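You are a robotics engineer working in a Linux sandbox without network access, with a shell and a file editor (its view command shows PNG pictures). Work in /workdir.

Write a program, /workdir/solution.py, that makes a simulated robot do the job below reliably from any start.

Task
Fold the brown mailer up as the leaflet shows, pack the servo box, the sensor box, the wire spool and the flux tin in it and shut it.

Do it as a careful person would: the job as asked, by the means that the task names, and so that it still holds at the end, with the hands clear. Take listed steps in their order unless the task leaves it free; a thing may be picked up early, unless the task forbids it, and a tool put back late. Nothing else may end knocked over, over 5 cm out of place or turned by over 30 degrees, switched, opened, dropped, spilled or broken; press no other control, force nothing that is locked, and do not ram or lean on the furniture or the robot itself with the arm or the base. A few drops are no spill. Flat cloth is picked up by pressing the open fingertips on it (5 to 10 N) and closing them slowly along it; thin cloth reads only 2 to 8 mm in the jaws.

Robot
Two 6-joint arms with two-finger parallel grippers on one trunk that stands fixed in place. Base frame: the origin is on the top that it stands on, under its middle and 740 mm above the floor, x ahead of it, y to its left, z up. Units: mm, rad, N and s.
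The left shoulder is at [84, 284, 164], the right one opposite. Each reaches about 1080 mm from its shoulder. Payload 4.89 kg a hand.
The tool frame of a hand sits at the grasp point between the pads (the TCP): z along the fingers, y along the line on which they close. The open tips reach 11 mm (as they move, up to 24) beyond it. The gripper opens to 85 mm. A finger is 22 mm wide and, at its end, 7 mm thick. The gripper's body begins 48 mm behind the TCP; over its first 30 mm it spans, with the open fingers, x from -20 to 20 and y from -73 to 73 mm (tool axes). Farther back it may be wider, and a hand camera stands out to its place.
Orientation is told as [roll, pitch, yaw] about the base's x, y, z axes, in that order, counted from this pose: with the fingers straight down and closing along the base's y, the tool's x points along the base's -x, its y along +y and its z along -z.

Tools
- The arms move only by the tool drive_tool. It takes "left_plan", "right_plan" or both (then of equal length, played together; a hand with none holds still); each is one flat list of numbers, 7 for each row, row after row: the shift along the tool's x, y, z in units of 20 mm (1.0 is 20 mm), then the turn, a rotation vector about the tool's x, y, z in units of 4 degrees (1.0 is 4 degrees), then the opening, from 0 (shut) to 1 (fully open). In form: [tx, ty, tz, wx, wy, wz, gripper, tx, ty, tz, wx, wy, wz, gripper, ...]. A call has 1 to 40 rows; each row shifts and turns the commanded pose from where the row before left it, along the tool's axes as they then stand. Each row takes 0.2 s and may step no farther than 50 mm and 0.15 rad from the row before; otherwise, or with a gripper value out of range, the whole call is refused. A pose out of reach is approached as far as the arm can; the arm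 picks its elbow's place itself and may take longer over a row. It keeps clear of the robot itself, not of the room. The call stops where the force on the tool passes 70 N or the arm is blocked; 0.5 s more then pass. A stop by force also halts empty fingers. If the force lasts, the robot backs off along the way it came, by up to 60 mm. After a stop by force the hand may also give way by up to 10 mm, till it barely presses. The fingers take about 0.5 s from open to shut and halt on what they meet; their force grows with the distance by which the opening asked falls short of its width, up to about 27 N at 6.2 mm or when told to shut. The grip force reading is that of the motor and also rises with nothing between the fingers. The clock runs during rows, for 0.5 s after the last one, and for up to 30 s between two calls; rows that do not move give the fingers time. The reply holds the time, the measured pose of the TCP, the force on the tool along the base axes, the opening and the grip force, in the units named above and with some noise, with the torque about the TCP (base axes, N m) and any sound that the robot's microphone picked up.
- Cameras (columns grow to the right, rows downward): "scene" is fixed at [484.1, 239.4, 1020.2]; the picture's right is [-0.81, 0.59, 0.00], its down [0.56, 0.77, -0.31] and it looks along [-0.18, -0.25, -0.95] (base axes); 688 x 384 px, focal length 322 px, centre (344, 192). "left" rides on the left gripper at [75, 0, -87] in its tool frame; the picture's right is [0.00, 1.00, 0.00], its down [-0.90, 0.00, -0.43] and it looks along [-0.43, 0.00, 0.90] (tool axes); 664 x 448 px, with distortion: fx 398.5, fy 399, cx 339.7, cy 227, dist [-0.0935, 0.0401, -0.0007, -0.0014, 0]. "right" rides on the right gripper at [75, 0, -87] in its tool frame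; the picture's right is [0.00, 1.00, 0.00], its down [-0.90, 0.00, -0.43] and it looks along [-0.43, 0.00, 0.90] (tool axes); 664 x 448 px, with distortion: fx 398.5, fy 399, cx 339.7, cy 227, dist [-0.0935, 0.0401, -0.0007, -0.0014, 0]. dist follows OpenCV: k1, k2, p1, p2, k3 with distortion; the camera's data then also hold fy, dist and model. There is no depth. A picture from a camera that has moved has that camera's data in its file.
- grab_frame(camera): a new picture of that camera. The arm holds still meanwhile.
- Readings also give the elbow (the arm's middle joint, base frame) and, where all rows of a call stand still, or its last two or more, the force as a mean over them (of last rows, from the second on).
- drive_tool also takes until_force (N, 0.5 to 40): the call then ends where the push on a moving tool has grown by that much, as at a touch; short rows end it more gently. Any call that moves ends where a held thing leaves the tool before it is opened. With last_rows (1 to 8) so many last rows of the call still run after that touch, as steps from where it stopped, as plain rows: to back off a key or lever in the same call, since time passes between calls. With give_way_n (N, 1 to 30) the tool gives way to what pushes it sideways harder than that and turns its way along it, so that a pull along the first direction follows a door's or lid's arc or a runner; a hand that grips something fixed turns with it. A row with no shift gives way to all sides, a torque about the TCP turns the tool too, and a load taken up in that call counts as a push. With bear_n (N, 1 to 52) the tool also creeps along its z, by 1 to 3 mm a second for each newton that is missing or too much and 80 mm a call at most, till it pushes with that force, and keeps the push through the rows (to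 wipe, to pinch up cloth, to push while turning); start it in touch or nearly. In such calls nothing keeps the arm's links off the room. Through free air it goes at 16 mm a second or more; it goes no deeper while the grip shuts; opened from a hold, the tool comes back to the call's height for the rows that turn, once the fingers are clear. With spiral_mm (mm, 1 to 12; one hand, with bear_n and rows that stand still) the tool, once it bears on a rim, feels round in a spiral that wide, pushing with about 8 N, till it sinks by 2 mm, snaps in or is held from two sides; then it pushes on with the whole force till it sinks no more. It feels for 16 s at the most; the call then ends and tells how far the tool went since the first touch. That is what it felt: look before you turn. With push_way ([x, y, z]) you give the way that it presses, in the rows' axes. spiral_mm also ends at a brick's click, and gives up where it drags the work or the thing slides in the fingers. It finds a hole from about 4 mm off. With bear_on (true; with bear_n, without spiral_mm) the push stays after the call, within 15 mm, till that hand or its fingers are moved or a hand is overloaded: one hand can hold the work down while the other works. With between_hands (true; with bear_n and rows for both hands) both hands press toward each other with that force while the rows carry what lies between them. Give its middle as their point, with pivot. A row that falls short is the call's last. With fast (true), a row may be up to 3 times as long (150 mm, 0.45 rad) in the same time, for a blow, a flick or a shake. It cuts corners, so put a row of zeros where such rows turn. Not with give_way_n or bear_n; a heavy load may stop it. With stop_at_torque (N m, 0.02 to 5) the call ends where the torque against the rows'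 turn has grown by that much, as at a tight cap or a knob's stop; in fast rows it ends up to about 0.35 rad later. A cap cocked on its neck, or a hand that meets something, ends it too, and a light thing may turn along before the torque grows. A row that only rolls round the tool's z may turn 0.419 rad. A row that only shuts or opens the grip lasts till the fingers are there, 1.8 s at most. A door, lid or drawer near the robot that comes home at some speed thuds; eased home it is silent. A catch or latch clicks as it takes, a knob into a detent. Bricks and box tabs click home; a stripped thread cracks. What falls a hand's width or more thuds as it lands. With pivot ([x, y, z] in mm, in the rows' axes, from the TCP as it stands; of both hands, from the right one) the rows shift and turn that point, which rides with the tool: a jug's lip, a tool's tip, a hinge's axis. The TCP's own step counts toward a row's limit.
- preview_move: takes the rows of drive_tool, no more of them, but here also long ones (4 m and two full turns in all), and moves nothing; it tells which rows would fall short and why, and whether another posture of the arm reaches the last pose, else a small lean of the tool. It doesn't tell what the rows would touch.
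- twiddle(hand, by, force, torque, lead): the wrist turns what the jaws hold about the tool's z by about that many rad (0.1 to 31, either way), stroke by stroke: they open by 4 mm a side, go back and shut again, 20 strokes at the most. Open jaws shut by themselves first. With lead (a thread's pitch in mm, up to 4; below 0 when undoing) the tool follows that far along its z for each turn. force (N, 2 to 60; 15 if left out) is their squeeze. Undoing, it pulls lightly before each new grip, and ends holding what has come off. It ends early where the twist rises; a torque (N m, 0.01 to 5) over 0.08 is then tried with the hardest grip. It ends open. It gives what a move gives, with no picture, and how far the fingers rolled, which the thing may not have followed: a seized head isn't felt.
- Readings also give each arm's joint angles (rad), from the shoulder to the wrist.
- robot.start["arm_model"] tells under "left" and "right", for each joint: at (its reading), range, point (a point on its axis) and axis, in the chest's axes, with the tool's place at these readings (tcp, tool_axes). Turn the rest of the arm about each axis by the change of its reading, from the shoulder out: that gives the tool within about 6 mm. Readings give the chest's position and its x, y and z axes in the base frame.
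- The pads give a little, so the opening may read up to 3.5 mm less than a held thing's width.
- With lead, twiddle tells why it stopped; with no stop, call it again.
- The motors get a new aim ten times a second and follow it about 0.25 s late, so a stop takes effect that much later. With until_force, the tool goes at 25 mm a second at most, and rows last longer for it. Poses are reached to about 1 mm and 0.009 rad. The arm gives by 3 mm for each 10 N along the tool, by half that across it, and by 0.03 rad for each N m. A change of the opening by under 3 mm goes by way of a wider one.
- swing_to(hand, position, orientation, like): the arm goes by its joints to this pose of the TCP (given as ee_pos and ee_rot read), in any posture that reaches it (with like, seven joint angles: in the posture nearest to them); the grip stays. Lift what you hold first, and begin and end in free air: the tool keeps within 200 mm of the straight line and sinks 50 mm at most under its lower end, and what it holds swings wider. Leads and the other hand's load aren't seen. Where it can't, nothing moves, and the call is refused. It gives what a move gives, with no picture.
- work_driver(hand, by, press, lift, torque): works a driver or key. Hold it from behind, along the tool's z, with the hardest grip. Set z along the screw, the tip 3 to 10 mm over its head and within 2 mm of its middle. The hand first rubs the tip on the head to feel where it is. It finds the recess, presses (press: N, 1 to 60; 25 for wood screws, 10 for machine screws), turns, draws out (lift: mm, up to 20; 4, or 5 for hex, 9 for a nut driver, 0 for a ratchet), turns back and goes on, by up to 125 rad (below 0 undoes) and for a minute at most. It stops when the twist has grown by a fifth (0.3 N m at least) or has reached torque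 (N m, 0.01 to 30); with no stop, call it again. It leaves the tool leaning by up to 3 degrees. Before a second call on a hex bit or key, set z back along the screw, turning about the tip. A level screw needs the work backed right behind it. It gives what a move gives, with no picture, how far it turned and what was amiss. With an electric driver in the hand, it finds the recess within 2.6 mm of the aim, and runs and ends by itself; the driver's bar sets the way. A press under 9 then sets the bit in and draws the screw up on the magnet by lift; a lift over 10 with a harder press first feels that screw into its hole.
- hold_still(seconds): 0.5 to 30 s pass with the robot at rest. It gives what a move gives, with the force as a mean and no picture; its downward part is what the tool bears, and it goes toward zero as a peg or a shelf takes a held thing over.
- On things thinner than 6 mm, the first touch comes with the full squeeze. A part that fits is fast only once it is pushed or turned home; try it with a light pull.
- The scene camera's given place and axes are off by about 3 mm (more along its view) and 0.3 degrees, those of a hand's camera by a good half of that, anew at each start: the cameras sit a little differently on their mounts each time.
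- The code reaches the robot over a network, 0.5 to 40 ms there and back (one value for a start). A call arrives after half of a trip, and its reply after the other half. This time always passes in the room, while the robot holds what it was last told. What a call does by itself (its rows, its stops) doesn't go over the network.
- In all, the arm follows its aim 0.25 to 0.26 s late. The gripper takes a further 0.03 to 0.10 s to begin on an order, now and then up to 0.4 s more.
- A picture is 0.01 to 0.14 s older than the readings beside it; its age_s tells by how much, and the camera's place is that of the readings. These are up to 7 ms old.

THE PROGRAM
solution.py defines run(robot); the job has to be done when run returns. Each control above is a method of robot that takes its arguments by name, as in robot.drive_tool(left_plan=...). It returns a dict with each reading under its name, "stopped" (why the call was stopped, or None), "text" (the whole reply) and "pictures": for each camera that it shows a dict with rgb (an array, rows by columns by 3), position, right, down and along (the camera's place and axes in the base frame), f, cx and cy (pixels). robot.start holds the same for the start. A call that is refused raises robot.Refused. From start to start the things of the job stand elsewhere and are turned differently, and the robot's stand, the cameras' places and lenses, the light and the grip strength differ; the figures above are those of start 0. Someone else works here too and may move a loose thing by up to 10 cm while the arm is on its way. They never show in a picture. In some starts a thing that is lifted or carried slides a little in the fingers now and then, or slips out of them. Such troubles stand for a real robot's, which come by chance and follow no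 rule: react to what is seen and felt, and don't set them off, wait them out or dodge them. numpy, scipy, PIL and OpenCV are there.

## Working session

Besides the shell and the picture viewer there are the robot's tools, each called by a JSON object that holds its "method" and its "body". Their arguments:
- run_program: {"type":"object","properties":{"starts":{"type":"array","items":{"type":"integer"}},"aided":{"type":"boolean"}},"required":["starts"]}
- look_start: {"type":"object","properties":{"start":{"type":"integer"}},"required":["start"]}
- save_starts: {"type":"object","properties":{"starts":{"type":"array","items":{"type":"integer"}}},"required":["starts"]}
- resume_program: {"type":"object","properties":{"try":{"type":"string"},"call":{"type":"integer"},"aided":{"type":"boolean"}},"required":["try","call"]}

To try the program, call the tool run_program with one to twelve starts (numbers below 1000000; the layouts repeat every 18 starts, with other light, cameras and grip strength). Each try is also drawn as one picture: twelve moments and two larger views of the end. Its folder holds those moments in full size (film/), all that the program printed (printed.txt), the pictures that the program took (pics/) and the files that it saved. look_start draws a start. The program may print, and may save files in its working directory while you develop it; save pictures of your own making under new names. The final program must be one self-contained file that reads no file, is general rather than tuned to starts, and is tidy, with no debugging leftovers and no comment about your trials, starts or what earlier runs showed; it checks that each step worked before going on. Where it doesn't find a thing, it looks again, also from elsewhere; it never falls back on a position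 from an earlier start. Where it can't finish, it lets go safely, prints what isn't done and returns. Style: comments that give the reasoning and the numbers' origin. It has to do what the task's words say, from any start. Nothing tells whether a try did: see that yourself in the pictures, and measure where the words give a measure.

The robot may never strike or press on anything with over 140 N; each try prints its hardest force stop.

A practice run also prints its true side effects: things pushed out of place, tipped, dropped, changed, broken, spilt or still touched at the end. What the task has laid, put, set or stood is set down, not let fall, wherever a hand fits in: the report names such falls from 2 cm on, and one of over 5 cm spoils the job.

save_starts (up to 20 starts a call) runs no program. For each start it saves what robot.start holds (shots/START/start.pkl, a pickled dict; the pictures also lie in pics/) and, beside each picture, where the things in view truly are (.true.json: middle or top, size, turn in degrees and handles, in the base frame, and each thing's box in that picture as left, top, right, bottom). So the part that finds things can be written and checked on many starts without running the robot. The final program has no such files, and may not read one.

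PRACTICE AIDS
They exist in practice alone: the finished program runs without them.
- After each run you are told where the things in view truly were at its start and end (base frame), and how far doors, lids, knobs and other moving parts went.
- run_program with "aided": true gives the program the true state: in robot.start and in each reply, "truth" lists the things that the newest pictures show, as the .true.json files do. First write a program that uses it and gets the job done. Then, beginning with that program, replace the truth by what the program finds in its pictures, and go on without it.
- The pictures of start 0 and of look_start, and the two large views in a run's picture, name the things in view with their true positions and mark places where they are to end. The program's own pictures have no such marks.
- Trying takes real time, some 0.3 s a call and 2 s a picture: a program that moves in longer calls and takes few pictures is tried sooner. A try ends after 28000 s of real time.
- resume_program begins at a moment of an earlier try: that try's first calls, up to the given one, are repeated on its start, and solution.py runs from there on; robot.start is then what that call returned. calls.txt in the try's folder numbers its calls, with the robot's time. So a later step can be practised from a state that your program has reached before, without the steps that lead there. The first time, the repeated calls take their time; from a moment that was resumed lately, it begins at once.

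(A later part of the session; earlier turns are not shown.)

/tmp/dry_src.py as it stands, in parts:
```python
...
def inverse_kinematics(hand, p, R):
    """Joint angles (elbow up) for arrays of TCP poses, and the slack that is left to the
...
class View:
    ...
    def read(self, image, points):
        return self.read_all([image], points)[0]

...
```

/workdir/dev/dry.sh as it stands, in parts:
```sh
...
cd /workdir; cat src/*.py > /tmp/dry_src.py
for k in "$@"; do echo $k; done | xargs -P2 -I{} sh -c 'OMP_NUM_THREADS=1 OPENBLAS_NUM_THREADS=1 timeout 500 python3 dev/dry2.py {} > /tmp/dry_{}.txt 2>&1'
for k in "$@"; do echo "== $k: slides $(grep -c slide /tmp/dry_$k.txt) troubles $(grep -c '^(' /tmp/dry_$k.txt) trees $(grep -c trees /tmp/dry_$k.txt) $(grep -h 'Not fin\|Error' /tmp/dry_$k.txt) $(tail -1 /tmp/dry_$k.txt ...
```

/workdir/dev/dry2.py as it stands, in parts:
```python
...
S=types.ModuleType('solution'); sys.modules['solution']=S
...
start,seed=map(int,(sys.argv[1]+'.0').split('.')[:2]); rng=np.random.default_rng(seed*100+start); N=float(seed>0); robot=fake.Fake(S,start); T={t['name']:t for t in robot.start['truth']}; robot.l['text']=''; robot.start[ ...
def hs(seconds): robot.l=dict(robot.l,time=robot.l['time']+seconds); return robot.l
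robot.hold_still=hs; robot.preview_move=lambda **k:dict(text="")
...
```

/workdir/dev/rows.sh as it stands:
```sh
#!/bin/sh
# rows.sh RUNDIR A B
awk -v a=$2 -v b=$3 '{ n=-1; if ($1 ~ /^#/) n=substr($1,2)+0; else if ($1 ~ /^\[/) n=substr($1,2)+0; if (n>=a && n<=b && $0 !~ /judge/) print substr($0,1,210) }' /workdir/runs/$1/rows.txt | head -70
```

```bash
cd /workdir && sed -n 215,300p src/60_moves.py; for d in runs/05[0-5]_*; do grep -B1 -A3 "\] fold the back wall" $d/rows.txt | awk -v d=$d '/prepared/{gsub(/array| +/," ");s=$0; sub(/.*hold/,"",s); sub(/cpu.*/,"",s); gsub(/ +/," ",s); printf "%s %s", substr(d,6), s} /back=1[0-9][0-9]/{s=$0; sub(/.*\] F/,"F",s); gsub(/ +/," ",s); printf " %s", substr(s,1,95)} /^--/{print ""} END{print ""}'; done
```

```text
def front_pushes(folds):
    """At the end the fingertips slide toward the crease, so that they press nearly straight down."""
    over, peak = {**folds, "front": 130}, overbent(folds, "front")
    there = [(folds, "front", 11)] + stages_of("front", 11, folds, over, 8) + stages_of("front", 11, over, peak, 3, 19)
    back = stages_of("front", 19, peak, sprung_back(peak, folds), 4, 11)
    ways = [((x, -WALL_Y - WALL_HEIGHT), *[flap_tool(-90, lean, sideways, spin)] * 2, abs(sideways) / 12 + abs(lean - 15) / 20)
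            for x, lean, sideways, spin in itertools.product((-50, -30, 30, 50), (0, 15, 30), (0, 20, -20), (0, 180))]
    return sweeps(there + back, len(there) - 1, ways, ["front"])


LID_STOPPED = 82.0  # how steep the lid stands while it leans on the holding hand


def _lid_raised(folds, count, angle):
    """A push on the far end of a chain of panels bends the crease with the longest lever, and the
    others only give a little."""
    loaded = {**folds, "back": folds["back"] + 12, "lid": folds["lid"] + 9, "tuck": folds["tuck"] + 4}
    return [(folds, "tuck", 15), (loaded, "tuck", 15)] + stages_of("tuck", 15, loaded, {**loaded, "back": angle}, count)


def _lid_ways(leans, spins):
    return [((x, TUCK_END), flap_tool(90, lean, sideways, spin), flap_tool(90, last_lean, sideways, spin),
             abs(sideways) / 20 + abs(x) / 40)
            for x, (lean, last_lean), sideways, spin in itertools.product((0, -35, 35), leans, (0, 20, -20), spins)]


def back_raises(folds):
    """The back wall is raised by the lid and the tuck flap on it."""
    there = _lid_raised(folds, 8, 92)
    back = stages_of("tuck", 15, there[-1][0], {**folds, "back": SET_SHARE * 92}, 4)
    return sweeps(there + back, len(there) - 1, _lid_ways(((0, 0), (12, 12), (25, 25)), (0, 180)), ["tuck", "lid"])


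def back_overbends(folds):
    """The fingertips stand the lid up, slide down it and overbend the wall itself. The holding hand
    stops the lid meanwhile, so that it is bent backward and stays out of the way from then on."""
    there = _lid_raised(folds, 3, 84)
    up, slid = there[-1][0], {**folds, "back": 96, "lid": -4}
    over = {**slid, "back": 130, "lid": LID_STOPPED - 130}
    peak = {**overbent(folds, "back"), "lid": LID_STOPPED - WALL_OVERBEND}
    rest = sprung_back(peak, folds)
    eased = {**rest, "back": 120}
    there += ([({**up, "back": 88, "lid": 6}, "lid", 58), ({**slid, "back": 92, "lid": 2}, "lid", 110), (slid, "back", 174)]
              + stages_of("back", 174, slid, over, 3) + stages_of("back", 174, over, peak, 3, 184))
    back = (stages_of("back", 184, peak, eased, 3, 174) + [(eased, "lid", 130)] + stages_of("lid", 70, eased, rest, 3))
    return sweeps(there + back, len(there) - 1, _lid_ways(((25, 38), (38, 38), (25, 46), (38, 46)), (0, 30, -30, 90, -90)),
                  ["tuck", "lid", "back"], leave=50)


def lid_stops(folds):
    """Ways to press on the floor with shut fingers so that the lid meets the hand at about that steepness."""
    holds = []
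    for x, y, camera, lean, side in itertools.product((-40, 0, 40), (-21, -14, -7, 0), range(-150, 0, 30), (15, 22, 30), (-60, -90, -120)):
        R = tool_axes(camera, lean, side)
        holds.append(pressing(np.array([x, y, CARD + TIP[:2] @ np.abs(R[2, :2])]), R, 0.0, lean / 40))
    balls = place_gripper(np.array([h.p[3] for h in holds]), np.array([h.R[3] for h in holds]), 0.0)
    gaps = [slab_gap([slabs[name] for name in ("back", "lid", "tuck")], *balls)
            for slabs in (fold_up({**folds, "back": 150, "lid": steep - 150}) for steep in LID_STOPPED + np.array([-20, -10, 0, 10]))]
    return [hold for hold, gap in zip(holds, np.transpose(gaps)) if gap[:3].min() > 0 > gap[3]]


def ear_pushes(folds, name, angle=150):
    """An ear is pushed low down. At first the fingertips rise, so that it does not dig into the floor;
    then they sink, or it would pull its wall over backward."""
    s, toward, peak = name[1], np.sign(PANELS[name][1][1]), {**folds, name: angle}
    stages = ([(folds, name, 13)] + stages_of(name, 13, folds, peak, 10)
              + stages_of(name, 13, peak, sprung_back(peak, folds), 3))
    out, inward = (0 if s > 0 else 180), -s * toward
    leans = [(lean, aside) * 2 for lean, aside in ((0, 0), (15, 0), (28, 0), (40, 0), (20, 50), (20, -50))]
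    leans += [(lean, 0, 25, 45) for lean in (0, 20, 35)]
    ways = [((s * 141.5, toward * 74), tool_axes(side, lean, out + inward * aside), tool_axes(side, last_lean, out + inward * last_aside),
             (lean + last_lean) / 60) for (lean, aside, last_lean, last_aside), side in itertools.product(leans, range(0, 360, 30))]
    return sweeps(stages, 10, ways, [name], rides=False, heights=[11, 11, 12, 14, 17, 20, 20, *np.linspace(18, 8, 7)])


ROLL_OPENING, ASTRIDE = 56.0, 34.0


def _side_raised(folds, s, count):
    outer, top, inner = ("outer", s), ("top", s), ("inner", s)
    loaded = {**folds, outer: max(folds[outer], 12) + 2, top: folds[top] + 6, inner: folds[inner] + 5}
    return [(loaded, inner, 14)] + stages_of(inner, 14, loaded, {outer: 90}, count)


def side_raises(folds, s):
    """The side flap comes up about its innermost crease till it meets the ears."""



051_start69  ( ([ 0. , -16. , 29.4]), ([ -0. , 37.5, -92.7]))  F [-1.8 12. 17.8] w0.1 back=137 lid=-38 be+=-4 be-=-4 H [ 5.9 -1.6 33.6] [-1.1 -1.1] -0 
051_start73  ( ([-40. , -16. , 29.4]), ([ -0. , 37.5, -92.7]))  F [-3.3 11.4 14.9] w0.1 back=136 lid=-38 tuck=26 be+=-2 be-=-2 H [ 3.9 -3. 34.1] [ 0.2 -3.6] -1
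051_start83  ( ([ 0. , -27.2, 28.7]), ([ -0. , 25.9, -96.6]))  F [ 7.1 11.7 17.9] w0.0 back=136 lid=-47 be+=-4 be-=-4 H [-5.9 -5.2 33.6] [ 0.7 -1.1] -0 
052_start59  ( ([ 40. , -20.2, 29. ]), ([ -0. , 25.9, -96.6]))  F [ 5.4 17.5 9.2] w0.2 back=141 lid=-51 be+=-13 be-=-13 H [ 1.8 -8.4 34.7] [-1.8 -1.3] 1 
052_start62  ( ([-43.1, -26.4, 29.2]), ([ 12.9, 22.4, -96.6]))  F [-6.2 17.4 10.1] w0.0 back=141 lid=-48 tuck=24 be+=-12 be-=-12 H [-2.9 -9.1 34.2] [ 2.2 -1.1]
052_start62  ( ([-43.1, -26.4, 29.2]), ([ 12.9, 22.4, -96.6]))  F [ 0.1 2.6 -0.5] w0.0 back=100 lid=-22 tuck=27 H [-5.2 -4.3 33.8] [ 1.6 -0.2] -0  F [-5.6 14.4 13.6] w0.0 back=141 lid=-48 be+=-12 be-=-12 H [-4.8 -7. 33. ] [ 1.6 -0.2] -0 
052_start62  ( ([-43.1, -26.4, 29.2]), ([ 12.9, 22.4, -96.6]))  F [0.2 0.2 0.2] w0.0 back=100 lid=-19 tuck=28 H [-4.3 -6.5 35.9] [1.3 0. ] 1  F [ 0.5 16.5 11.7] w0.0 back=141 lid=-48 tuck=26 be-=-14 H [-2.5 -6.8 36.9] [1.3 0. ] 1 
052_start62  ( ([-44.5, -14.8, 29.7]), ([ 18.7, 32.4, -92.7]))  F [ 0.9 11.1 13.2] w0.0 back=140 lid=-48 be+=-12 be-=-12 H [-4. -6.7 36.2] [ 1.1 -0.1] -0 
052_start64  ( ([ 40. , -16. , 29.4]), ([ -0. , 37.5, -92.7]))  F [ 4.5 14.2 8. ] w0.0 back=140 lid=-43 tuck=24 be+=-10 o+=0 be-=-10 H [ 3.6 -8.4 33.9] [-0.1 -
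052_start68  ( ([-44.5, -14.8, 29.7]), ([ 18.7, 32.4, -92.7]))  F [-6. 12.4 15.5] w0.0 back=137 lid=-45 tuck=26 be+=-5 be-=-5 H [ 3.6 -6.1 32.9] [ 0.3 -1.2] 0 
052_start70  ( ([ 3.1, -19.4, 28.7]), ([-12.9, 22.4, -96.6]))  F [ 6. 14.7 7.6] w0.0 back=140 lid=-53 be+=-11 be-=-11 H [-1.1 -5.8 36.6] [ 0.2 -0.4] 0 
053_start54  ( ([ 40. , -20.2, 29. ]), ([ -0. , 25.9, -96.6]))  F [-1. 2.1 6.5] w0.1 back=133 lid=-41 be+=0 o+=0 H [-1.3 -5.4 3.5] [-1.8 -3.3] 2 stopped in row
053_start54  ( ([ 43.1, -26.4, 29.2]), ([-12.9, 22.4, -96.6]))  F [ 2.1 18.6 17.2] w0.1 back=142 lid=-50 be+=-14 be-=-14 H [ 1.3 -7.7 33.5] [-0. 1.] 1 
053_start74  ( ([-40. , -20.2, 29. ]), ([ -0. , 25.9, -96.6]))  F [-3.4 8.4 19.1] w0.0 back=136 lid=-42 be+=-3 be-=-3 H [-3.4 -5.1 35.6] [ 1.6 -0.9] -1 
053_start78  ( ([-40. , -20.2, 29. ]), ([ -0. , 25.9, -96.6]))  F [ 5.3 15.7 16.7] w0.2 back=140 lid=-48 be+=-9 be-=-9 H [-2.8 -9.2 34.3] [2.1 1.4] -0 
053_start88  ( ([-44.5, -14.8, 29.7]), ([ 18.7, 32.4, -92.7]))  F [ 0.9 19.1 8.4] w0.0 back=142 lid=-50 be+=-14 be-=-14 H [-5.7 -7.5 37.3] [0.5 0.2] -0 
054_start57  ( ([ 40. , -20.2, 29. ]), ([ -0. , 25.9, -96.6]))  F [ 4.6 16.5 7.9] w0.1 back=141 lid=-50 be+=-12 be-=-12 H [-3.4 -9.9 33.6] [-0.7 -0.1] 0 
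054_start61  ( ([ 0. , -20.2, 29. ]), ([ -0. , 25.9, -96.6]))  F [ 5. 12.4 16.2] w0.0 back=136 lid=-42 be+=-2 be-=-2 H [-2.1 -8. 34.2] [ 0.4 -4. ] 1 
054_start63  ( ([ 40. , -20.2, 29. ]), ([ -0. , 25.9, -96.6]))  F [ 8.2 15.2 15.5] w0.1 back=138 lid=-46 be+=-7 be-=-7 H [-1.4 -7.6 30.4] [ 0.9 -1.3] 0 
054_start66  ( ([ 0. , -20.2, 29. ]), ([ -0. , 25.9, -96.6]))  F [ 7.1 11.2 16.9] w0.0 back=136 lid=-42 be+=-2 be-=-2 H [-4.6 -8. 32.9] [ 1.7 -2.9] 0 

055_start63  ( ([ 44.5, -14.8, 29.7]), ([-18.7, 32.4, -92.7]))  F [ 4.4 16.8 8.4] w0.1 back=141 lid=-49 be+=-13 be-=-13 H [ -4.2 -10.4 37.9] [-0.3 0.3] -0 
055_start71  ( ([-44.5, -14.8, 29.7]), ([ 18.7, 32.4, -92.7]))  F [-7.8 14.5 10.3] w0.0 back=140 lid=-47 tuck=28 be+=-11 be-=-11 H [ -0.1 -10.4 36.5] [0.2 0.2]
055_start80  ( ([-44.5, -14.8, 29.7]), ([ 18.7, 32.4, -92.7]))  F [-8.8 14.7 16.5] w0.0 back=137 lid=-44 tuck=26 be+=-5 be-=-5 H [ 6.8 -5.1 35.4] [-0.4 -1.9] -
055_start82  ( ([-44.5, -14.8, 29.7]), ([ 18.7, 32.4, -92.7]))  F [-8.6 13.3 17.4] w0.0 back=138 lid=-44 be+=-6 be-=-6 H [ 4.7 -4.9 32.2] [ 0.6 -1.7] -1 
055_start86  ( ([ 40. , -20.2, 29. ]), ([ -0. , 25.9, -96.6]))  F [-1.5 11.2 14.8] w0.0 back=135 lid=-42 be+=-2 be-=-2 H [ 5.4 -4.7 35. ] [-0.6 -2.4] 0 
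055_start87  ( ([ 0. , -20.2, 29. ]), ([ -0. , 25.9, -96.6]))  F [-0.1 1.9 2.9] w0.1 back=104 lid=-8 H [ 0.7 -0.4 4.5] [ 0.3 -13.5] 4 stopped in row 14 (left 
055_start87  ( ([40. , -9. , 29.4]), ([ -0. , 37.5, -92.7]))  F [-6.6 15.2 15. ] w0.1 back=140 lid=-48 be+=-10 be-=-10 H [ 6.3 -1.8 33.8] [-1.1 1.2] -0 
```

```bash
cd /workdir && python3 - <<'E'
s=open('dev/dry2.py').read()
a="def hs(seconds):"
new='''if seed>=10:
    famA=start%18 in (0,2,3,5,6,7,9,12,17)
    PL=[(338,334),(298,369),(414,378),(421,371),(276,387),(268,392),(402,392),(403,391),(418,374)] if famA else [robot.start['left_ee_pos'][:2]]
    PR=[(475,25),(556,-65),(388,34),(468,77),(561,-22),(474,-7)] if famA else [(205,-785),(196,-825),(163,-803),(390,-403),(333,-452),(343,-502)] if start%18 not in (11,16) else [(391,-403),(415,-428),(338,-449),(391,-457)]
    for h,P in (('left',PL),('right',PR)):
        p=np.r_[P[rng.integers(len(P))],rng.uniform(235,340)]
        if h=='left' and not famA: continue
        for l in (robot.start,robot.l): l[h+'_ee_pos']=p; l[h+'_joint angles']=np.insert(S.inverse_kinematics(h,p,S.TOOL_DOWN)[0],2,0)
'''
s=s.replace(a,new+a,1); open('dev/dry2.py','w').write(s)
E
cat > dev/drymany.sh <<'E'
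#!/bin/bash
# usage: drymany.sh SEED... ; snapshot of src is used
cd /workdir; rm -rf /tmp/snap; mkdir -p /tmp/snap; cp src/*.py /tmp/snap; cat src/*.py > /tmp/dry_src.py; sed 's#/workdir/src#/tmp/snap#g' dev/dry2.py > /tmp/dry2_snap.py
for s in "$@"; do for k in 0 1 2 3 5 6 7 8 9 10 11 12 31 14 15 16 17; do echo $k.$s; done; done | xargs -P2 -I{} sh -c 'OMP_NUM_THREADS=1 OPENBLAS_NUM_THREADS=1 nice timeout 900 python3 /tmp/dry2_snap.py {} > /tmp/dry_{}.txt 2>&1'
E
cat > dev/drysum.sh <<'E'
#!/bin/bash
for s in "$@"; do echo seed $s done $(grep -l "is folded" /tmp/dry_*.$s.txt | wc -l); for f in /tmp/dry_*.$s.txt; do n=$(grep -c '^(\|) (\|t (' $f); if [ $n -gt 0 ] || ! grep -q "is folded" $f; then echo "${f:9}: $(grep -o '(th[^)]*)\|(no[^)]*)' $f | sort | uniq -c | tr -s ' ' | tr '\n' ';') $(grep -h 'Not fin\|Error' $f) $(tail -1 $f | cut -c1-40)"; fi; done; done
E
chmod +x dev/*.sh; (setsid nohup dev/drymany.sh 10 11 12 13 > /dev/null 2>&1 &); dev/rows.sh 055_start82 324 328 | cut -c1-200; dev/rows.sh 055_start86 392 397 | cut -c1-200
```

```text
 #324 r t710 [-84.8 -12.2 116.7] F [-0.7  0.9 -0.8] w0.0  H [-1.7 -0.7  5.3] [-4.2  5. ] -3   
 #325 l t711 [89.6 26.1 45.9] F [-0.   0.3  0.1] w24.0 be+=85 H [ 0.3 -0.1  0.3] [-4.1  6.4] -4   
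 #326 l t713 [90.9 20.  60.3] F [0.  0.6 0.7] w24.0  H [ 0.4 -0.2  0.2] [-4.1  6.4] -4   
 #327 l t714 [ 90.2  -8.6 115.2] F [ 0.6 -0.3  0.2] w24.0 front=87 H [ 0.3 -0.4  0.3] [-4.1  6.4] -4   
[327 t714] (the left arm fell short)
 #328 r t716 [ -71.5 -124.2  296.9] F [-0.  -0.9  0.2] w0.0  H [-0.  -0.1 -0.5] [-4.1  6.4] -4   
 #392 r t869 [-37.2 -56.9  64.7] F [-0.1  0.  -1. ] w26.0  H [ 0.3 -0.2  0.2] [1.3 1.8] 1   
 #393 r t870 [-34.  -56.3  50.7] F [0.3 0.  0.3] w26.0  H [-1.2  1.   0.2] [1.3 1.8] 1   
 #394 r t872 [-34.  -56.2  50.8] F [0.  0.2 0.3] w2.7 front=89 H [-0.  -0.5  0.7] [1.3 0.8] -0   
 #395 r t880 [-216.1  -21.7   51.3] F [ 0.7 -0.6  1.4] w2.7  H [0.2 0.1 0.8] [-179.9  -78.3] -115   
 #396 r t884 [-285.  -168.4   50.9] F [0.3 0.6 5.6] w2.7  H [0.  0.1 0.1] [-239.1 -216.3] -104   
[396 t884] (the right arm fell short)
 #397 r t885 [-34.  -56.5  50.9] F [-0.1 -0.   0.1] w25.8 front=87 H [-0.  -0.3  0.1] [2.  0.1] 0   
```

{"method": "run_program", "body": {"starts": [72,75,77,79,91,101,106], "aided": true}}

```text
start 72: the program ran to its end; ended at 1128 s after 556 calls; force stops 0; side effects: none; picture: runs/056_start72/film.png
truly, at the start (base frame, mm): brown mailer middle [306.0, -88.0, 2.0], turned 73.0 degrees; servo box middle [228.0, 219.0, 17.0], turned 17.0 degrees; sensor box middle [289.0, 351.0, 17.0], turned 7.0 degrees; wire spool middle [315.0, 239.0, 17.0], turned 13.0 degrees; flux tin middle [201.0, 331.0, 17.0], turned 33.0 degrees; brown mailer right front ear middle [420.0, -3.0, 2.0], turned to -0.0 degrees (shut 90.0, open 0.0); packing board middle [258.0, 287.0, 4.0], turned 13.0 degrees; brown mailer right wall top middle [351.0, 60.0, 2.0], turned to 0.0 degrees (shut 90.0, open 0.0); brown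 mailer right inner wall middle [361.0, 91.0, 2.0], turned to 0.0 degrees (shut 90.0, open 0.0); brown mailer right outer wall middle [342.0, 29.0, 2.0], turned to -0.0 degrees (shut 90.0, open 0.0); brown mailer front wall middle [387.0, -113.0, 2.0], turned to 0.0 degrees (shut 90.0, open 0.0); brown mailer right back ear middle [259.0, 47.0, 2.0], turned to 0.0 degrees (shut 90.0, open 0.0); brown mailer back wall middle [224.0, -62.0, 2.0], turned to -0.0 degrees (shut 90.0, open 0.0); brown mailer left front ear middle [352.0, -222.0, 2.0], turned to -0.0 degrees (shut 90.0, open 0.0); brown mailer right lid wing middle [173.0, 61.0, 2.0], turned to 0.0 degrees (shut 90.0, open 0.0); brown mailer left outer wall middle [269.0, -205.0, 2.0], turned to -0.0 degrees (shut 90.0, open 0.0)
truly, at the end (base frame, mm): brown mailer middle [288.0, -177.0, 2.0], turned -12.0 degrees; brown mailer left wall top middle [200.0, -159.0, 59.0], turned to 93.0 degrees (shut 90.0, open 0.0); brown mailer right wall top middle [376.0, -196.0, 60.0], turned to 89.8 degrees (shut 90.0, open 0.0); brown mailer left lid wing middle [209.0, -159.0, 36.0], turned to 93.2 degrees (shut 90.0, open 0.0); brown mailer left outer wall middle [197.0, -158.0, 31.0], turned to 89.5 degrees (shut 90.0, open 0.0); brown mailer left inner wall middle [204.0, -160.0, 31.0], turned to 86.3 degrees (shut 90.0, open 0.0); brown mailer lid middle [288.0, -175.0, 57.0], turned to 92.6 degrees (shut 90.0, open 0.0); brown mailer right lid wing middle [367.0, -192.0, 36.0], turned to 93.8 degrees (shut 90.0, open 0.0); brown mailer right outer wall middle [380.0, -196.0, 31.0], turned to 89.5 degrees (shut 90.0, open 0.0); brown mailer right inner wall middle [373.0, -195.0, 31.0], turned to 89.5 degrees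 (shut 90.0, open 0.0); brown mailer right front ear middle [370.0, -227.0, 29.0], turned to 89.5 degrees (shut 90.0, open 0.0); brown mailer front wall middle [277.0, -233.0, 30.0], turned to 89.9 degrees (shut 90.0, open 0.0); brown mailer tuck flap middle [277.0, -229.0, 29.0], turned to 86.8 degrees (shut 90.0, open 0.0); brown mailer back wall middle [300.0, -122.0, 31.0], turned to 89.8 degrees (shut 90.0, open 0.0); mailer leaflet middle [-183.0, -99.0, 133.0], turned 84.0 degrees
truly, parts that move: brown mailer right front ear turns from 90 (shut) to 0 (open) degrees: -0 at the start, -13.4 to 148.7 on the way, 89.5 at the end; brown mailer right wall top turns from 90 (shut) to 0 (open) degrees: 0 at the start, 0 to 99.1 on the way, 89.8 at the end; brown mailer right inner wall turns from 90 (shut) to 0 (open) degrees: 0 at the start, 0 to 108.7 on the way, 89.5 at the end; brown mailer right outer wall turns from 90 (shut) to 0 (open) degrees: -0 at the start, -0 to 90.3 on the way, 89.5 at the end; brown mailer front wall turns from 90 (shut) to 0 (open) degrees: 0 at the start, 0 to 147 on the way, 89.9 at the end; brown mailer right back ear turns from 90 (shut) to 0 (open) degrees: 0 at the start, -17.6 to 149.4 on the way, 89.5 at the end; brown mailer back wall turns from 90 (shut) to 0 (open) degrees: -0 at the start, -0.1 to 142.6 on the way, 89.8 at the end; brown mailer left front ear turns from 90 (shut) to 0 (open) degrees: -0 at the start, -27.9 to 148.4 on the way, 90 at the end

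start 75: the program ran to its end; ended at 1273 s after 655 calls; force stops 0; side effects: none; picture: runs/056_start75/film.png
truly, at the start (base frame, mm): brown mailer middle [302.0, -85.0, 2.0], turned 120.0 degrees; servo box middle [269.0, 204.0, 17.0], turned 36.0 degrees; brown mailer inside top [298.0, -87.0, 3.0], turned 120.0 degrees; sensor box middle [284.0, 350.0, 17.0], turned 26.0 degrees; wire spool middle [345.0, 252.0, 17.0], turned 32.0 degrees; flux tin middle [208.0, 301.0, 17.0], turned 52.0 degrees; packing board middle [275.0, 279.0, 4.0], turned 32.0 degrees; brown mailer right front ear middle [317.0, 57.0, 2.0], turned to -0.0 degrees (shut 90.0, open 0.0); brown mailer front wall middle [375.0, -42.0, 2.0], turned to 0.0 degrees (shut 90.0, open 0.0); brown mailer right outer wall middle [240.0, 21.0, 2.0], turned to -0.0 degrees (shut 90.0, open 0.0); brown mailer right wall top middle [224.0, 49.0, 2.0], turned to 0.0 degrees (shut 90.0, open 0.0); brown mailer left front ear middle [432.0, -142.0, 2.0], turned to -0.0 degrees (shut 90.0, open 0.0); brown mailer right inner wall middle [208.0, 77.0, 2.0], turned to 0.0 degrees (shut 90.0, open 0.0); brown mailer right back ear middle [171.0, -28.0, 2.0], turned to 0.0 degrees (shut 90.0, open 0.0); brown mailer left outer wall middle [363.0, -190.0, 2.0], turned to -0.0 degrees (shut 90.0, open 0.0); brown mailer back wall middle [228.0, -128.0, 2.0], turned to -0.0 degrees (shut 90.0, open 0.0)
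truly, at the end (base frame, mm): brown mailer middle [276.0, -127.0, 2.0], turned 153.0 degrees; brown mailer lid middle [273.0, -132.0, 57.0], turned to 96.4 degrees (shut 90.0, open 0.0); brown mailer right wall top middle [196.0, -86.0, 59.0], turned to 91.9 degrees (shut 90.0, open 0.0); brown mailer left wall top middle [357.0, -168.0, 60.0], turned to 90.5 degrees (shut 90.0, open 0.0); brown mailer front wall middle [302.0, -77.0, 30.0], turned to 90.2 degrees (shut 90.0, open 0.0); brown mailer tuck flap middle [299.0, -81.0, 29.0], turned to 82.5 degrees (shut 90.0, open 0.0); brown mailer right lid wing middle [201.0, -95.0, 36.0], turned to 92.4 degrees (shut 90.0, open 0.0); brown mailer left lid wing middle [346.0, -168.0, 36.0], turned to 93.3 degrees (shut 90.0, open 0.0); brown mailer back wall middle [250.0, -179.0, 31.0], turned to 85.9 degrees (shut 90.0, open 0.0); brown mailer right inner wall middle [199.0, -88.0, 31.0], turned to 87.4 degrees (shut 90.0, open 0.0); brown mailer left inner wall middle [353.0, -166.0, 31.0], turned to 88.8 degrees (shut 90.0, open 0.0); brown mailer right outer wall middle [193.0, -85.0, 31.0], turned to 89.5 degrees (shut 90.0, open 0.0); brown mailer left outer wall middle [360.0, -169.0, 31.0], turned to 89.5 degrees (shut 90.0, open 0.0); brown mailer right back ear middle [180.0, -116.0, 31.0], turned to 89.5 degrees (shut 90.0, open 0.0); brown mailer left back ear middle [341.0, -198.0, 31.0], turned to 89.5 degrees (shut 90.0, open 0.0)
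truly, parts that move: brown mailer right front ear turns from 90 (shut) to 0 (open) degrees: -0 at the start, -27.6 to 152.3 on the way, 89.5 at the end; brown mailer front wall turns from 90 (shut) to 0 (open) degrees: 0 at the start, 0 to 146.2 on the way, 90.2 at the end; brown mailer right outer wall turns from 90 (shut) to 0 (open) degrees: -0 at the start, -0 to 90.5 on the way, 89.5 at the end; brown mailer right wall top turns from 90 (shut) to 0 (open) degrees: 0 at the start, 0 to 99 on the way, 91.9 at the end; brown mailer left front ear turns from 90 (shut) to 0 (open) degrees: -0 at the start, -27.6 to 147.9 on the way, 89.5 at the end; brown mailer right inner wall turns from 90 (shut) to 0 (open) degrees: 0 at the start, 0 to 110.1 on the way, 87.4 at the end; brown mailer right back ear turns from 90 (shut) to 0 (open) degrees: 0 at the start, -6.5 to 151 on the way, 89.5 at the end; brown mailer left outer wall turns from 90 (shut) to 0 (open) degrees: -0 at the start, -0 to 90.5 on the way, 89.5 at the end

start 77: the program ran to its end; ended at 281 s after 123 calls; force stops 0; side effects: none; picture: runs/056_start77/film.png
truly, at the start (base frame, mm): brown mailer middle [302.0, -85.0, 2.0], turned 62.0 degrees; servo box middle [219.0, 314.0, 17.0], turned -6.0 degrees; brown mailer inside top [298.0, -83.0, 3.0], turned 62.0 degrees; sensor box middle [327.0, 413.0, 17.0], turned -16.0 degrees; wire spool middle [307.0, 299.0, 17.0], turned -10.0 degrees; flux tin middle [238.0, 428.0, 17.0], turned 10.0 degrees; packing board middle [273.0, 366.0, 4.0], turned -10.0 degrees; brown mailer right front ear middle [430.0, -24.0, 2.0], turned to -0.0 degrees (shut 90.0, open 0.0); brown mailer right inner wall middle [390.0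, 79.0, 2.0], turned to 0.0 degrees (shut 90.0, open 0.0); brown mailer right wall top middle [375.0, 51.0, 2.0], turned to 0.0 degrees (shut 90.0, open 0.0); brown mailer right outer wall middle [360.0, 23.0, 2.0], turned to -0.0 degrees (shut 90.0, open 0.0); brown mailer front wall middle [377.0, -126.0, 2.0], turned to 0.0 degrees (shut 90.0, open 0.0); brown mailer right back ear middle [282.0, 56.0, 2.0], turned to 0.0 degrees (shut 90.0, open 0.0); brown mailer right lid wing middle [201.0, 86.0, 2.0], turned to 0.0 degrees (shut 90.0, open 0.0); brown mailer back wall middle [226.0, -45.0, 2.0], turned to -0.0 degrees (shut 90.0, open 0.0); brown mailer left front ear middle [322.0, -226.0, 2.0], turned to -0.0 degrees (shut 90.0, open 0.0)
truly, at the end (base frame, mm): brown mailer middle [221.0, -170.0, 2.0], turned -28.0 degrees; brown mailer inside top [223.0, -166.0, 3.0], turned -28.0 degrees; sensor box middle [327.0, 413.0, 17.0], turned -16.0 degrees; wire spool middle [307.0, 299.0, 17.0], turned -10.0 degrees; brown mailer front wall middle [194.0, -221.0, 30.0], turned to 87.2 degrees (shut 90.0, open 0.0); brown mailer right front ear middle [292.0, -280.0, 29.0], turned to -13.0 degrees (shut 90.0, open 0.0); brown mailer left front ear middle [90.0, -172.0, 29.0], turned to -13.0 degrees (shut 90.0, open 0.0); brown mailer back wall middle [261.0, -94.0, 2.0], turned to -0.0 degrees (shut 90.0, open 0.0); brown mailer right outer wall middle [329.0, -228.0, 2.0], turned to 0.1 degrees (shut 90.0, open 0.0); brown mailer left outer wall middle [113.0, -112.0, 2.0], turned to 0.1 degrees (shut 90.0, open 0.0); brown mailer right back ear middle [362.0, -150.0, 2.0], turned to 0.1 degrees (shut 90.0, open 0.0); brown mailer left back ear middle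 [159.0, -42.0, 2.0], turned to 0.2 degrees (shut 90.0, open 0.0); brown mailer left wall top middle [84.0, -97.0, 2.0], turned to 0.0 degrees (shut 90.0, open 0.0); brown mailer right wall top middle [358.0, -243.0, 2.0], turned to -0.0 degrees (shut 90.0, open 0.0); brown mailer left inner wall middle [56.0, -82.0, 2.0], turned to 0.0 degrees (shut 90.0, open 0.0); brown mailer right inner wall middle [386.0, -258.0, 2.0], turned to -0.0 degrees (shut 90.0, open 0.0)
truly, parts that move: brown mailer right front ear turns from 90 (shut) to 0 (open) degrees: -0 at the start, -27.9 to -0 on the way, -13 at the end; brown mailer right inner wall turns from 90 (shut) to 0 (open) degrees: 0 at the start, 0 to 0 on the way, -0 at the end; brown mailer right wall top turns from 90 (shut) to 0 (open) degrees: 0 at the start, 0 to 0 on the way, -0 at the end; brown mailer right outer wall turns from 90 (shut) to 0 (open) degrees: -0 at the start, -0 to 0.1 on the way, 0.1 at the end; brown mailer front wall turns from 90 (shut) to 0 (open) degrees: 0 at the start, 0 to 146.8 on the way, 87.2 at the end; brown mailer right back ear turns from 90 (shut) to 0 (open) degrees: 0 at the start, 0 to 0.1 on the way, 0.1 at the end; brown mailer right lid wing turns from 90 (shut) to 0 (open) degrees: 0 at the start, 0 to 0 on the way, -0 at the end; brown mailer back wall turns from 90 (shut) to 0 (open) degrees: -0 at the start, -0 to 0.3 on the way, -0 at the end

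start 79: the program ran to its end; ended at 1310 s after 635 calls; force stops 0; side effects: none; picture: runs/056_start79/film.png
truly, at the start (base frame, mm): brown mailer middle [212.0, -92.0, 2.0], turned 63.0 degrees; servo box middle [186.0, 205.0, 17.0], turned 103.0 degrees; brown mailer inside top [209.0, -90.0, 3.0], turned 63.0 degrees; wire spool middle [172.0, 294.0, 17.0], turned 99.0 degrees; flux tin middle [73.0, 187.0, 17.0], turned 119.0 degrees; packing board middle [120.0, 240.0, 4.0], turned 99.0 degrees; brown mailer right inner wall middle [298.0, 74.0, 2.0], turned to 0.0 degrees (shut 90.0, open 0.0); brown mailer right front ear middle [340.0, -29.0, 2.0], turned to -0.0 degrees (shut 90.0, open 0.0); brown mailer right wall top middle [284.0, 46.0, 2.0], turned to 0.0 degrees (shut 90.0, open 0.0); brown mailer right outer wall middle [269.0, 17.0, 2.0], turned to -0.0 degrees (shut 90.0, open 0.0); brown mailer right back ear middle [191.0, 49.0, 2.0], turned to 0.0 degrees (shut 90.0, open 0.0); brown mailer front wall middle [288.0, -131.0, 2.0], turned to 0.0 degrees (shut 90.0, open 0.0)
truly, at the end (base frame, mm): brown mailer middle [230.0, -4.0, 2.0], turned 136.0 degrees; brown mailer left wall top middle [295.0, -67.0, 59.0], turned to 92.8 degrees (shut 90.0, open 0.0); brown mailer left outer wall middle [297.0, -69.0, 31.0], turned to 89.5 degrees (shut 90.0, open 0.0); brown mailer left lid wing middle [286.0, -62.0, 36.0], turned to 94.0 degrees (shut 90.0, open 0.0); brown mailer left inner wall middle [292.0, -64.0, 31.0], turned to 86.5 degrees (shut 90.0, open 0.0); brown mailer lid middle [228.0, -6.0, 57.0], turned to 93.4 degrees (shut 90.0, open 0.0); brown mailer front wall middle [270.0, 37.0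, 30.0], turned to 89.9 degrees (shut 90.0, open 0.0); brown mailer tuck flap middle [267.0, 34.0, 29.0], turned to 85.9 degrees (shut 90.0, open 0.0); brown mailer right wall top middle [166.0, 59.0, 59.0], turned to 93.4 degrees (shut 90.0, open 0.0); brown mailer back wall middle [190.0, -45.0, 31.0], turned to 89.0 degrees (shut 90.0, open 0.0); brown mailer right lid wing middle [171.0, 51.0, 36.0], turned to 93.9 degrees (shut 90.0, open 0.0); brown mailer right inner wall middle [169.0, 57.0, 31.0], turned to 85.9 degrees (shut 90.0, open 0.0); brown mailer right outer wall middle [164.0, 62.0, 31.0], turned to 89.5 degrees (shut 90.0, open 0.0); packing board middle [120.0, 240.0, 4.0], turned 99.0 degrees; mailer leaflet middle [-231.0, -79.0, 133.0], turned 78.0 degrees
truly, parts that move: brown mailer right inner wall turns from 90 (shut) to 0 (open) degrees: 0 at the start, 0 to 108.8 on the way, 85.9 at the end; brown mailer right front ear turns from 90 (shut) to 0 (open) degrees: -0 at the start, -28.8 to 150.6 on the way, 89.5 at the end; brown mailer right wall top turns from 90 (shut) to 0 (open) degrees: 0 at the start, 0 to 99.1 on the way, 93.4 at the end; brown mailer right outer wall turns from 90 (shut) to 0 (open) degrees: -0 at the start, -0 to 90.3 on the way, 89.5 at the end; brown mailer right back ear turns from 90 (shut) to 0 (open) degrees: 0 at the start, -5.8 to 148.2 on the way, 89.5 at the end; brown mailer front wall turns from 90 (shut) to 0 (open) degrees: 0 at the start, 0 to 147.2 on the way, 89.9 at the end; brown mailer right lid wing turns from 90 (shut) to 0 (open) degrees: 0 at the start, 0 to 157.9 on the way, 93.9 at the end; brown mailer back wall turns from 90 (shut) to 0 (open) degrees: -0 at the start, -0.1 to 137.6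 on the way, 89 at the end

start 91: the program ran to its end; ended at 1294 s after 638 calls; force stops 0; side effects: none; picture: runs/056_start91/film.png
truly, at the start (base frame, mm): brown mailer middle [32.0, -217.0, 2.0], turned -38.0 degrees; servo box middle [443.0, -481.0, 17.0], turned 131.0 degrees; brown mailer inside top [34.0, -214.0, 3.0], turned -38.0 degrees; sensor box middle [297.0, -478.0, 17.0], turned 121.0 degrees; wire spool middle [389.0, -409.0, 17.0], turned 127.0 degrees; flux tin middle [351.0, -550.0, 17.0], turned 147.0 degrees; mailer leaflet middle [367.0, 54.0, 133.0], turned -42.0 degrees; brown mailer right lid wing middle [218.0, -147.0, 2.0], turned to 0.0 degrees (shut 90.0, open 0.0); brown mailer tuck flap middle [186.0, -21.0, 2.0], turned to -0.0 degrees (shut 90.0, open 0.0); brown mailer lid middle [136.0, -84.0, 2.0], turned to -0.0 degrees (shut 90.0, open 0.0); brown mailer right back ear middle [174.0, -222.0, 2.0], turned to 0.0 degrees (shut 90.0, open 0.0); brown mailer back wall middle [84.0, -150.0, 2.0], turned to -0.0 degrees (shut 90.0, open 0.0); packing board middle [368.0, -481.0, 4.0], turned 127.0 degrees; brown mailer left lid wing middle [56.0, -19.0, 2.0], turned to 0.0 degrees (shut 90.0, open 0.0); brown mailer right inner wall middle [178.0, -332.0, 2.0], turned to 0.0 degrees (shut 90.0, open 0.0); brown mailer right wall top middle [153.0, -313.0, 2.0], turned to 0.0 degrees (shut 90.0, open 0.0)
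truly, at the end (base frame, mm): brown mailer middle [478.0, -288.0, 2.0], turned -32.0 degrees; brown mailer left wall top middle [402.0, -240.0, 60.0], turned to 89.4 degrees (shut 90.0, open 0.0); brown mailer lid middle [480.0, -284.0, 57.0], turned to 95.2 degrees (shut 90.0, open 0.0); brown mailer left lid wing middle [412.0, -241.0, 36.0], turned to 93.1 degrees (shut 90.0, open 0.0); brown mailer left inner wall middle [405.0, -242.0, 31.0], turned to 89.9 degrees (shut 90.0, open 0.0); brown mailer left outer wall middle [399.0, -238.0, 31.0], turned to 89.5 degrees (shut 90.0, open 0.0); brown mailer right wall top middle [554.0, -336.0, 59.0], turned to 91.8 degrees (shut 90.0, open 0.0); brown mailer front wall middle [448.0, -336.0, 30.0], turned to 89.9 degrees (shut 90.0, open 0.0); brown mailer tuck flap middle [450.0, -332.0, 29.0], turned to 83.9 degrees (shut 90.0, open 0.0); brown mailer back wall middle [509.0, -239.0, 31.0], turned to 87.2 degrees (shut 90.0, open 0.0); brown mailer right lid wing middle [548.0, -327.0, 36.0], turned to 94.7 degrees (shut 90.0, open 0.0); brown mailer right inner wall middle [551.0, -334.0, 31.0], turned to 87.5 degrees (shut 90.0, open 0.0); brown mailer right outer wall middle [557.0, -338.0, 31.0], turned to 89.5 degrees (shut 90.0, open 0.0); brown mailer right back ear middle [572.0, -309.0, 30.0], turned to 89.5 degrees (shut 90.0, open 0.0); packing board middle [368.0, -481.0, 4.0], turned 127.0 degrees; mailer leaflet middle [367.0, 54.0, 133.0], turned -42.0 degrees
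truly, parts that move: brown mailer right lid wing turns from 90 (shut) to 0 (open) degrees: 0 at the start, 0 to 159.9 on the way, 94.7 at the end; brown mailer tuck flap turns from 90 (shut) to 0 (open) degrees: -0 at the start, -0 to 111.6 on the way, 83.9 at the end; brown mailer lid turns from 90 (shut) to 0 (open) degrees: -0 at the start, -44.1 to 95.2 on the way, 95.2 at the end; brown mailer right back ear turns from 90 (shut) to 0 (open) degrees: 0 at the start, -10.3 to 149 on the way, 89.5 at the end; brown mailer back wall turns from 90 (shut) to 0 (open) degrees: -0 at the start, -0 to 139.8 on the way, 87.2 at the end; brown mailer left lid wing turns from 90 (shut) to 0 (open) degrees: 0 at the start, 0 to 156.8 on the way, 93.1 at the end; brown mailer right inner wall turns from 90 (shut) to 0 (open) degrees: 0 at the start, 0 to 108.2 on the way, 87.5 at the end; brown mailer right wall top turns from 90 (shut) to 0 (open) degrees: 0 at the start, 0 to 98.7 on the way, 91.8 at the end

start 101: the program ran to its end; ended at 1530 s after 720 calls; force stops 0; side effects: none; picture: runs/056_start101/film.png
truly, at the start (base frame, mm): brown mailer middle [126.0, 80.0, 2.0], turned -87.0 degrees; servo box middle [312.0, -266.0, 17.0], turned 170.0 degrees; brown mailer inside top [130.0, 81.0, 3.0], turned -87.0 degrees; sensor box middle [197.0, -355.0, 17.0], turned 160.0 degrees; wire spool middle [225.0, -244.0, 17.0], turned 166.0 degrees; flux tin middle [284.0, -377.0, 17.0], turned -174.0 degrees; packing board middle [254.0, -313.0, 4.0], turned 166.0 degrees; mailer leaflet middle [528.0, 144.0, 133.0], turned -100.0 degrees; brown mailer tuck flap middle [375.0, 93.0, 2.0], turned to -0.0 degrees (shut 90.0, open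 0.0); brown mailer right lid wing middle [301.0, -14.0, 2.0], turned to 0.0 degrees (shut 90.0, open 0.0); brown mailer lid middle [295.0, 89.0, 2.0], turned to -0.0 degrees (shut 90.0, open 0.0)
truly, at the end (base frame, mm): brown mailer middle [217.0, 8.0, 2.0], turned -40.0 degrees; brown mailer right wall top middle [286.0, -50.0, 59.0], turned to 93.1 degrees (shut 90.0, open 0.0); brown mailer right lid wing middle [281.0, -42.0, 36.0], turned to 93.3 degrees (shut 90.0, open 0.0); brown mailer left wall top middle [148.0, 66.0, 59.0], turned to 92.4 degrees (shut 90.0, open 0.0); brown mailer right outer wall middle [289.0, -52.0, 31.0], turned to 89.5 degrees (shut 90.0, open 0.0); brown mailer right inner wall middle [284.0, -48.0, 31.0], turned to 86.2 degrees (shut 90.0, open 0.0); brown mailer lid middle [219.0, 10.0, 57.0], turned to 94.0 degrees (shut 90.0, open 0.0); brown mailer left lid wing middle [158.0, 61.0, 36.0], turned to 95.3 degrees (shut 90.0, open 0.0); brown mailer left back ear middle [169.0, 90.0, 30.0], turned to 89.5 degrees (shut 90.0, open 0.0); brown mailer left outer wall middle [145.0, 68.0, 31.0], turned to 89.5 degrees (shut 90.0, open 0.0); brown mailer left inner wall middle [151.0, 63.0, 31.0], turned to 86.9 degrees (shut 90.0, open 0.0); brown mailer back wall middle [254.0, 52.0, 31.0], turned to 88.4 degrees (shut 90.0, open 0.0); brown mailer tuck flap middle [184.0, -33.0, 29.0], turned to 85.3 degrees (shut 90.0, open 0.0); brown mailer front wall middle [181.0, -36.0, 30.0], turned to 90.1 degrees (shut 90.0, open 0.0); mailer leaflet middle [528.0, 144.0, 133.0], turned -100.0 degrees; packing board middle [254.0, -313.0, 4.0], turned 166.0 degrees
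truly, parts that move: brown mailer tuck flap turns from 90 (shut) to 0 (open) degrees: -0 at the start, -0 to 106.7 on the way, 85.3 at the end; brown mailer right lid wing turns from 90 (shut) to 0 (open) degrees: 0 at the start, 0 to 157.3 on the way, 93.3 at the end; brown mailer lid turns from 90 (shut) to 0 (open) degrees: -0 at the start, -51.2 to 94 on the way, 94 at the end; brown mailer right back ear turns from 90 (shut) to 0 (open) degrees: 0 at the start, -17.7 to 150.6 on the way, 89.5 at the end; brown mailer left lid wing turns from 90 (shut) to 0 (open) degrees: 0 at the start, 0 to 160.1 on the way, 95.3 at the end; brown mailer left back ear turns from 90 (shut) to 0 (open) degrees: 0 at the start, -17.7 to 149.1 on the way, 89.5 at the end; brown mailer back wall turns from 90 (shut) to 0 (open) degrees: -0 at the start, -0.1 to 142.6 on the way, 88.4 at the end; brown mailer left outer wall turns from 90 (shut) to 0 (open) degrees: -0 at the start, -0.1 to 90.3 on the way, 89.5 at the end

start 106: the program ran to its end; ended at 1412 s after 701 calls; force stops 1, the hardest at 70 N; side effects: none; picture: runs/056_start106/film.png
truly, at the start (base frame, mm): brown mailer middle [149.0, -39.0, 2.0], turned -96.0 degrees; servo box middle [196.0, -413.0, 17.0], turned -25.0 degrees; brown mailer inside top [153.0, -40.0, 3.0], turned -96.0 degrees; sensor box middle [330.0, -356.0, 17.0], turned -35.0 degrees; wire spool middle [275.0, -456.0, 17.0], turned -29.0 degrees; flux tin middle [252.0, -312.0, 17.0], turned -9.0 degrees; mailer leaflet middle [527.0, 122.0, 133.0], turned -86.0 degrees; packing board middle [264.0, -382.0, 4.0], turned -29.0 degrees; brown mailer tuck flap middle [397.0, -67.0, 2.0], turned to -0.0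 degrees (shut 90.0, open 0.0); brown mailer right lid wing middle [307.0, -161.0, 2.0], turned to 0.0 degrees (shut 90.0, open 0.0); brown mailer left lid wing middle [330.0, 44.0, 2.0], turned to 0.0 degrees (shut 90.0, open 0.0); brown mailer lid middle [317.0, -58.0, 2.0], turned to -0.0 degrees (shut 90.0, open 0.0); brown mailer right back ear middle [220.0, -163.0, 2.0], turned to 0.0 degrees (shut 90.0, open 0.0); brown mailer right outer wall middle [135.0, -161.0, 2.0], turned to -0.0 degrees (shut 90.0, open 0.0)
truly, at the end (base frame, mm): brown mailer middle [274.0, 164.0, 2.0], turned 116.0 degrees; brown mailer left wall top middle [314.0, 83.0, 59.0], turned to 91.9 degrees (shut 90.0, open 0.0); brown mailer left lid wing middle [308.0, 90.0, 36.0], turned to 92.7 degrees (shut 90.0, open 0.0); brown mailer left outer wall middle [315.0, 80.0, 31.0], turned to 89.5 degrees (shut 90.0, open 0.0); brown mailer left inner wall middle [312.0, 86.0, 31.0], turned to 87.4 degrees (shut 90.0, open 0.0); mailer leaflet middle [527.0, 122.0, 133.0], turned -86.0 degrees; brown mailer lid middle [273.0, 163.0, 57.0], turned to 92.5 degrees (shut 90.0, open 0.0); brown mailer right wall top middle [235.0, 245.0, 59.0], turned to 92.4 degrees (shut 90.0, open 0.0); brown mailer back wall middle [223.0, 139.0, 31.0], turned to 89.9 degrees (shut 90.0, open 0.0); brown mailer right lid wing middle [238.0, 236.0, 36.0], turned to 94.2 degrees (shut 90.0, open 0.0); brown mailer front wall middle [325.0, 189.0, 30.0], turned to 90.3 degrees (shut 90.0, open 0.0); brown mailer tuck flap middle [322.0, 187.0, 29.0], turned to 87.0 degrees (shut 90.0, open 0.0); brown mailer right inner wall middle [236.0, 242.0, 31.0], turned to 86.9 degrees (shut 90.0, open 0.0);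 brown mailer right outer wall middle [233.0, 248.0, 31.0], turned to 89.5 degrees (shut 90.0, open 0.0)
truly, parts that move: brown mailer tuck flap turns from 90 (shut) to 0 (open) degrees: -0 at the start, -0 to 112.7 on the way, 87 at the end; brown mailer right lid wing turns from 90 (shut) to 0 (open) degrees: 0 at the start, 0 to 158.5 on the way, 94.2 at the end; brown mailer left lid wing turns from 90 (shut) to 0 (open) degrees: 0 at the start, -1.3 to 156 on the way, 92.7 at the end; brown mailer lid turns from 90 (shut) to 0 (open) degrees: -0 at the start, -50.6 to 92.5 on the way, 92.5 at the end; brown mailer right back ear turns from 90 (shut) to 0 (open) degrees: 0 at the start, -14.8 to 146.9 on the way, 89.5 at the end; brown mailer right outer wall turns from 90 (shut) to 0 (open) degrees: -0 at the start, -0 to 90 on the way, 89.5 at the end; brown mailer right inner wall turns from 90 (shut) to 0 (open) degrees: 0 at the start, -0.1 to 109.7 on the way, 86.9 at the end; brown mailer right wall top turns from 90 (shut) to 0 (open) degrees: 0 at the start, -0.1 to 92.7 on the way, 92.4 at the end
```

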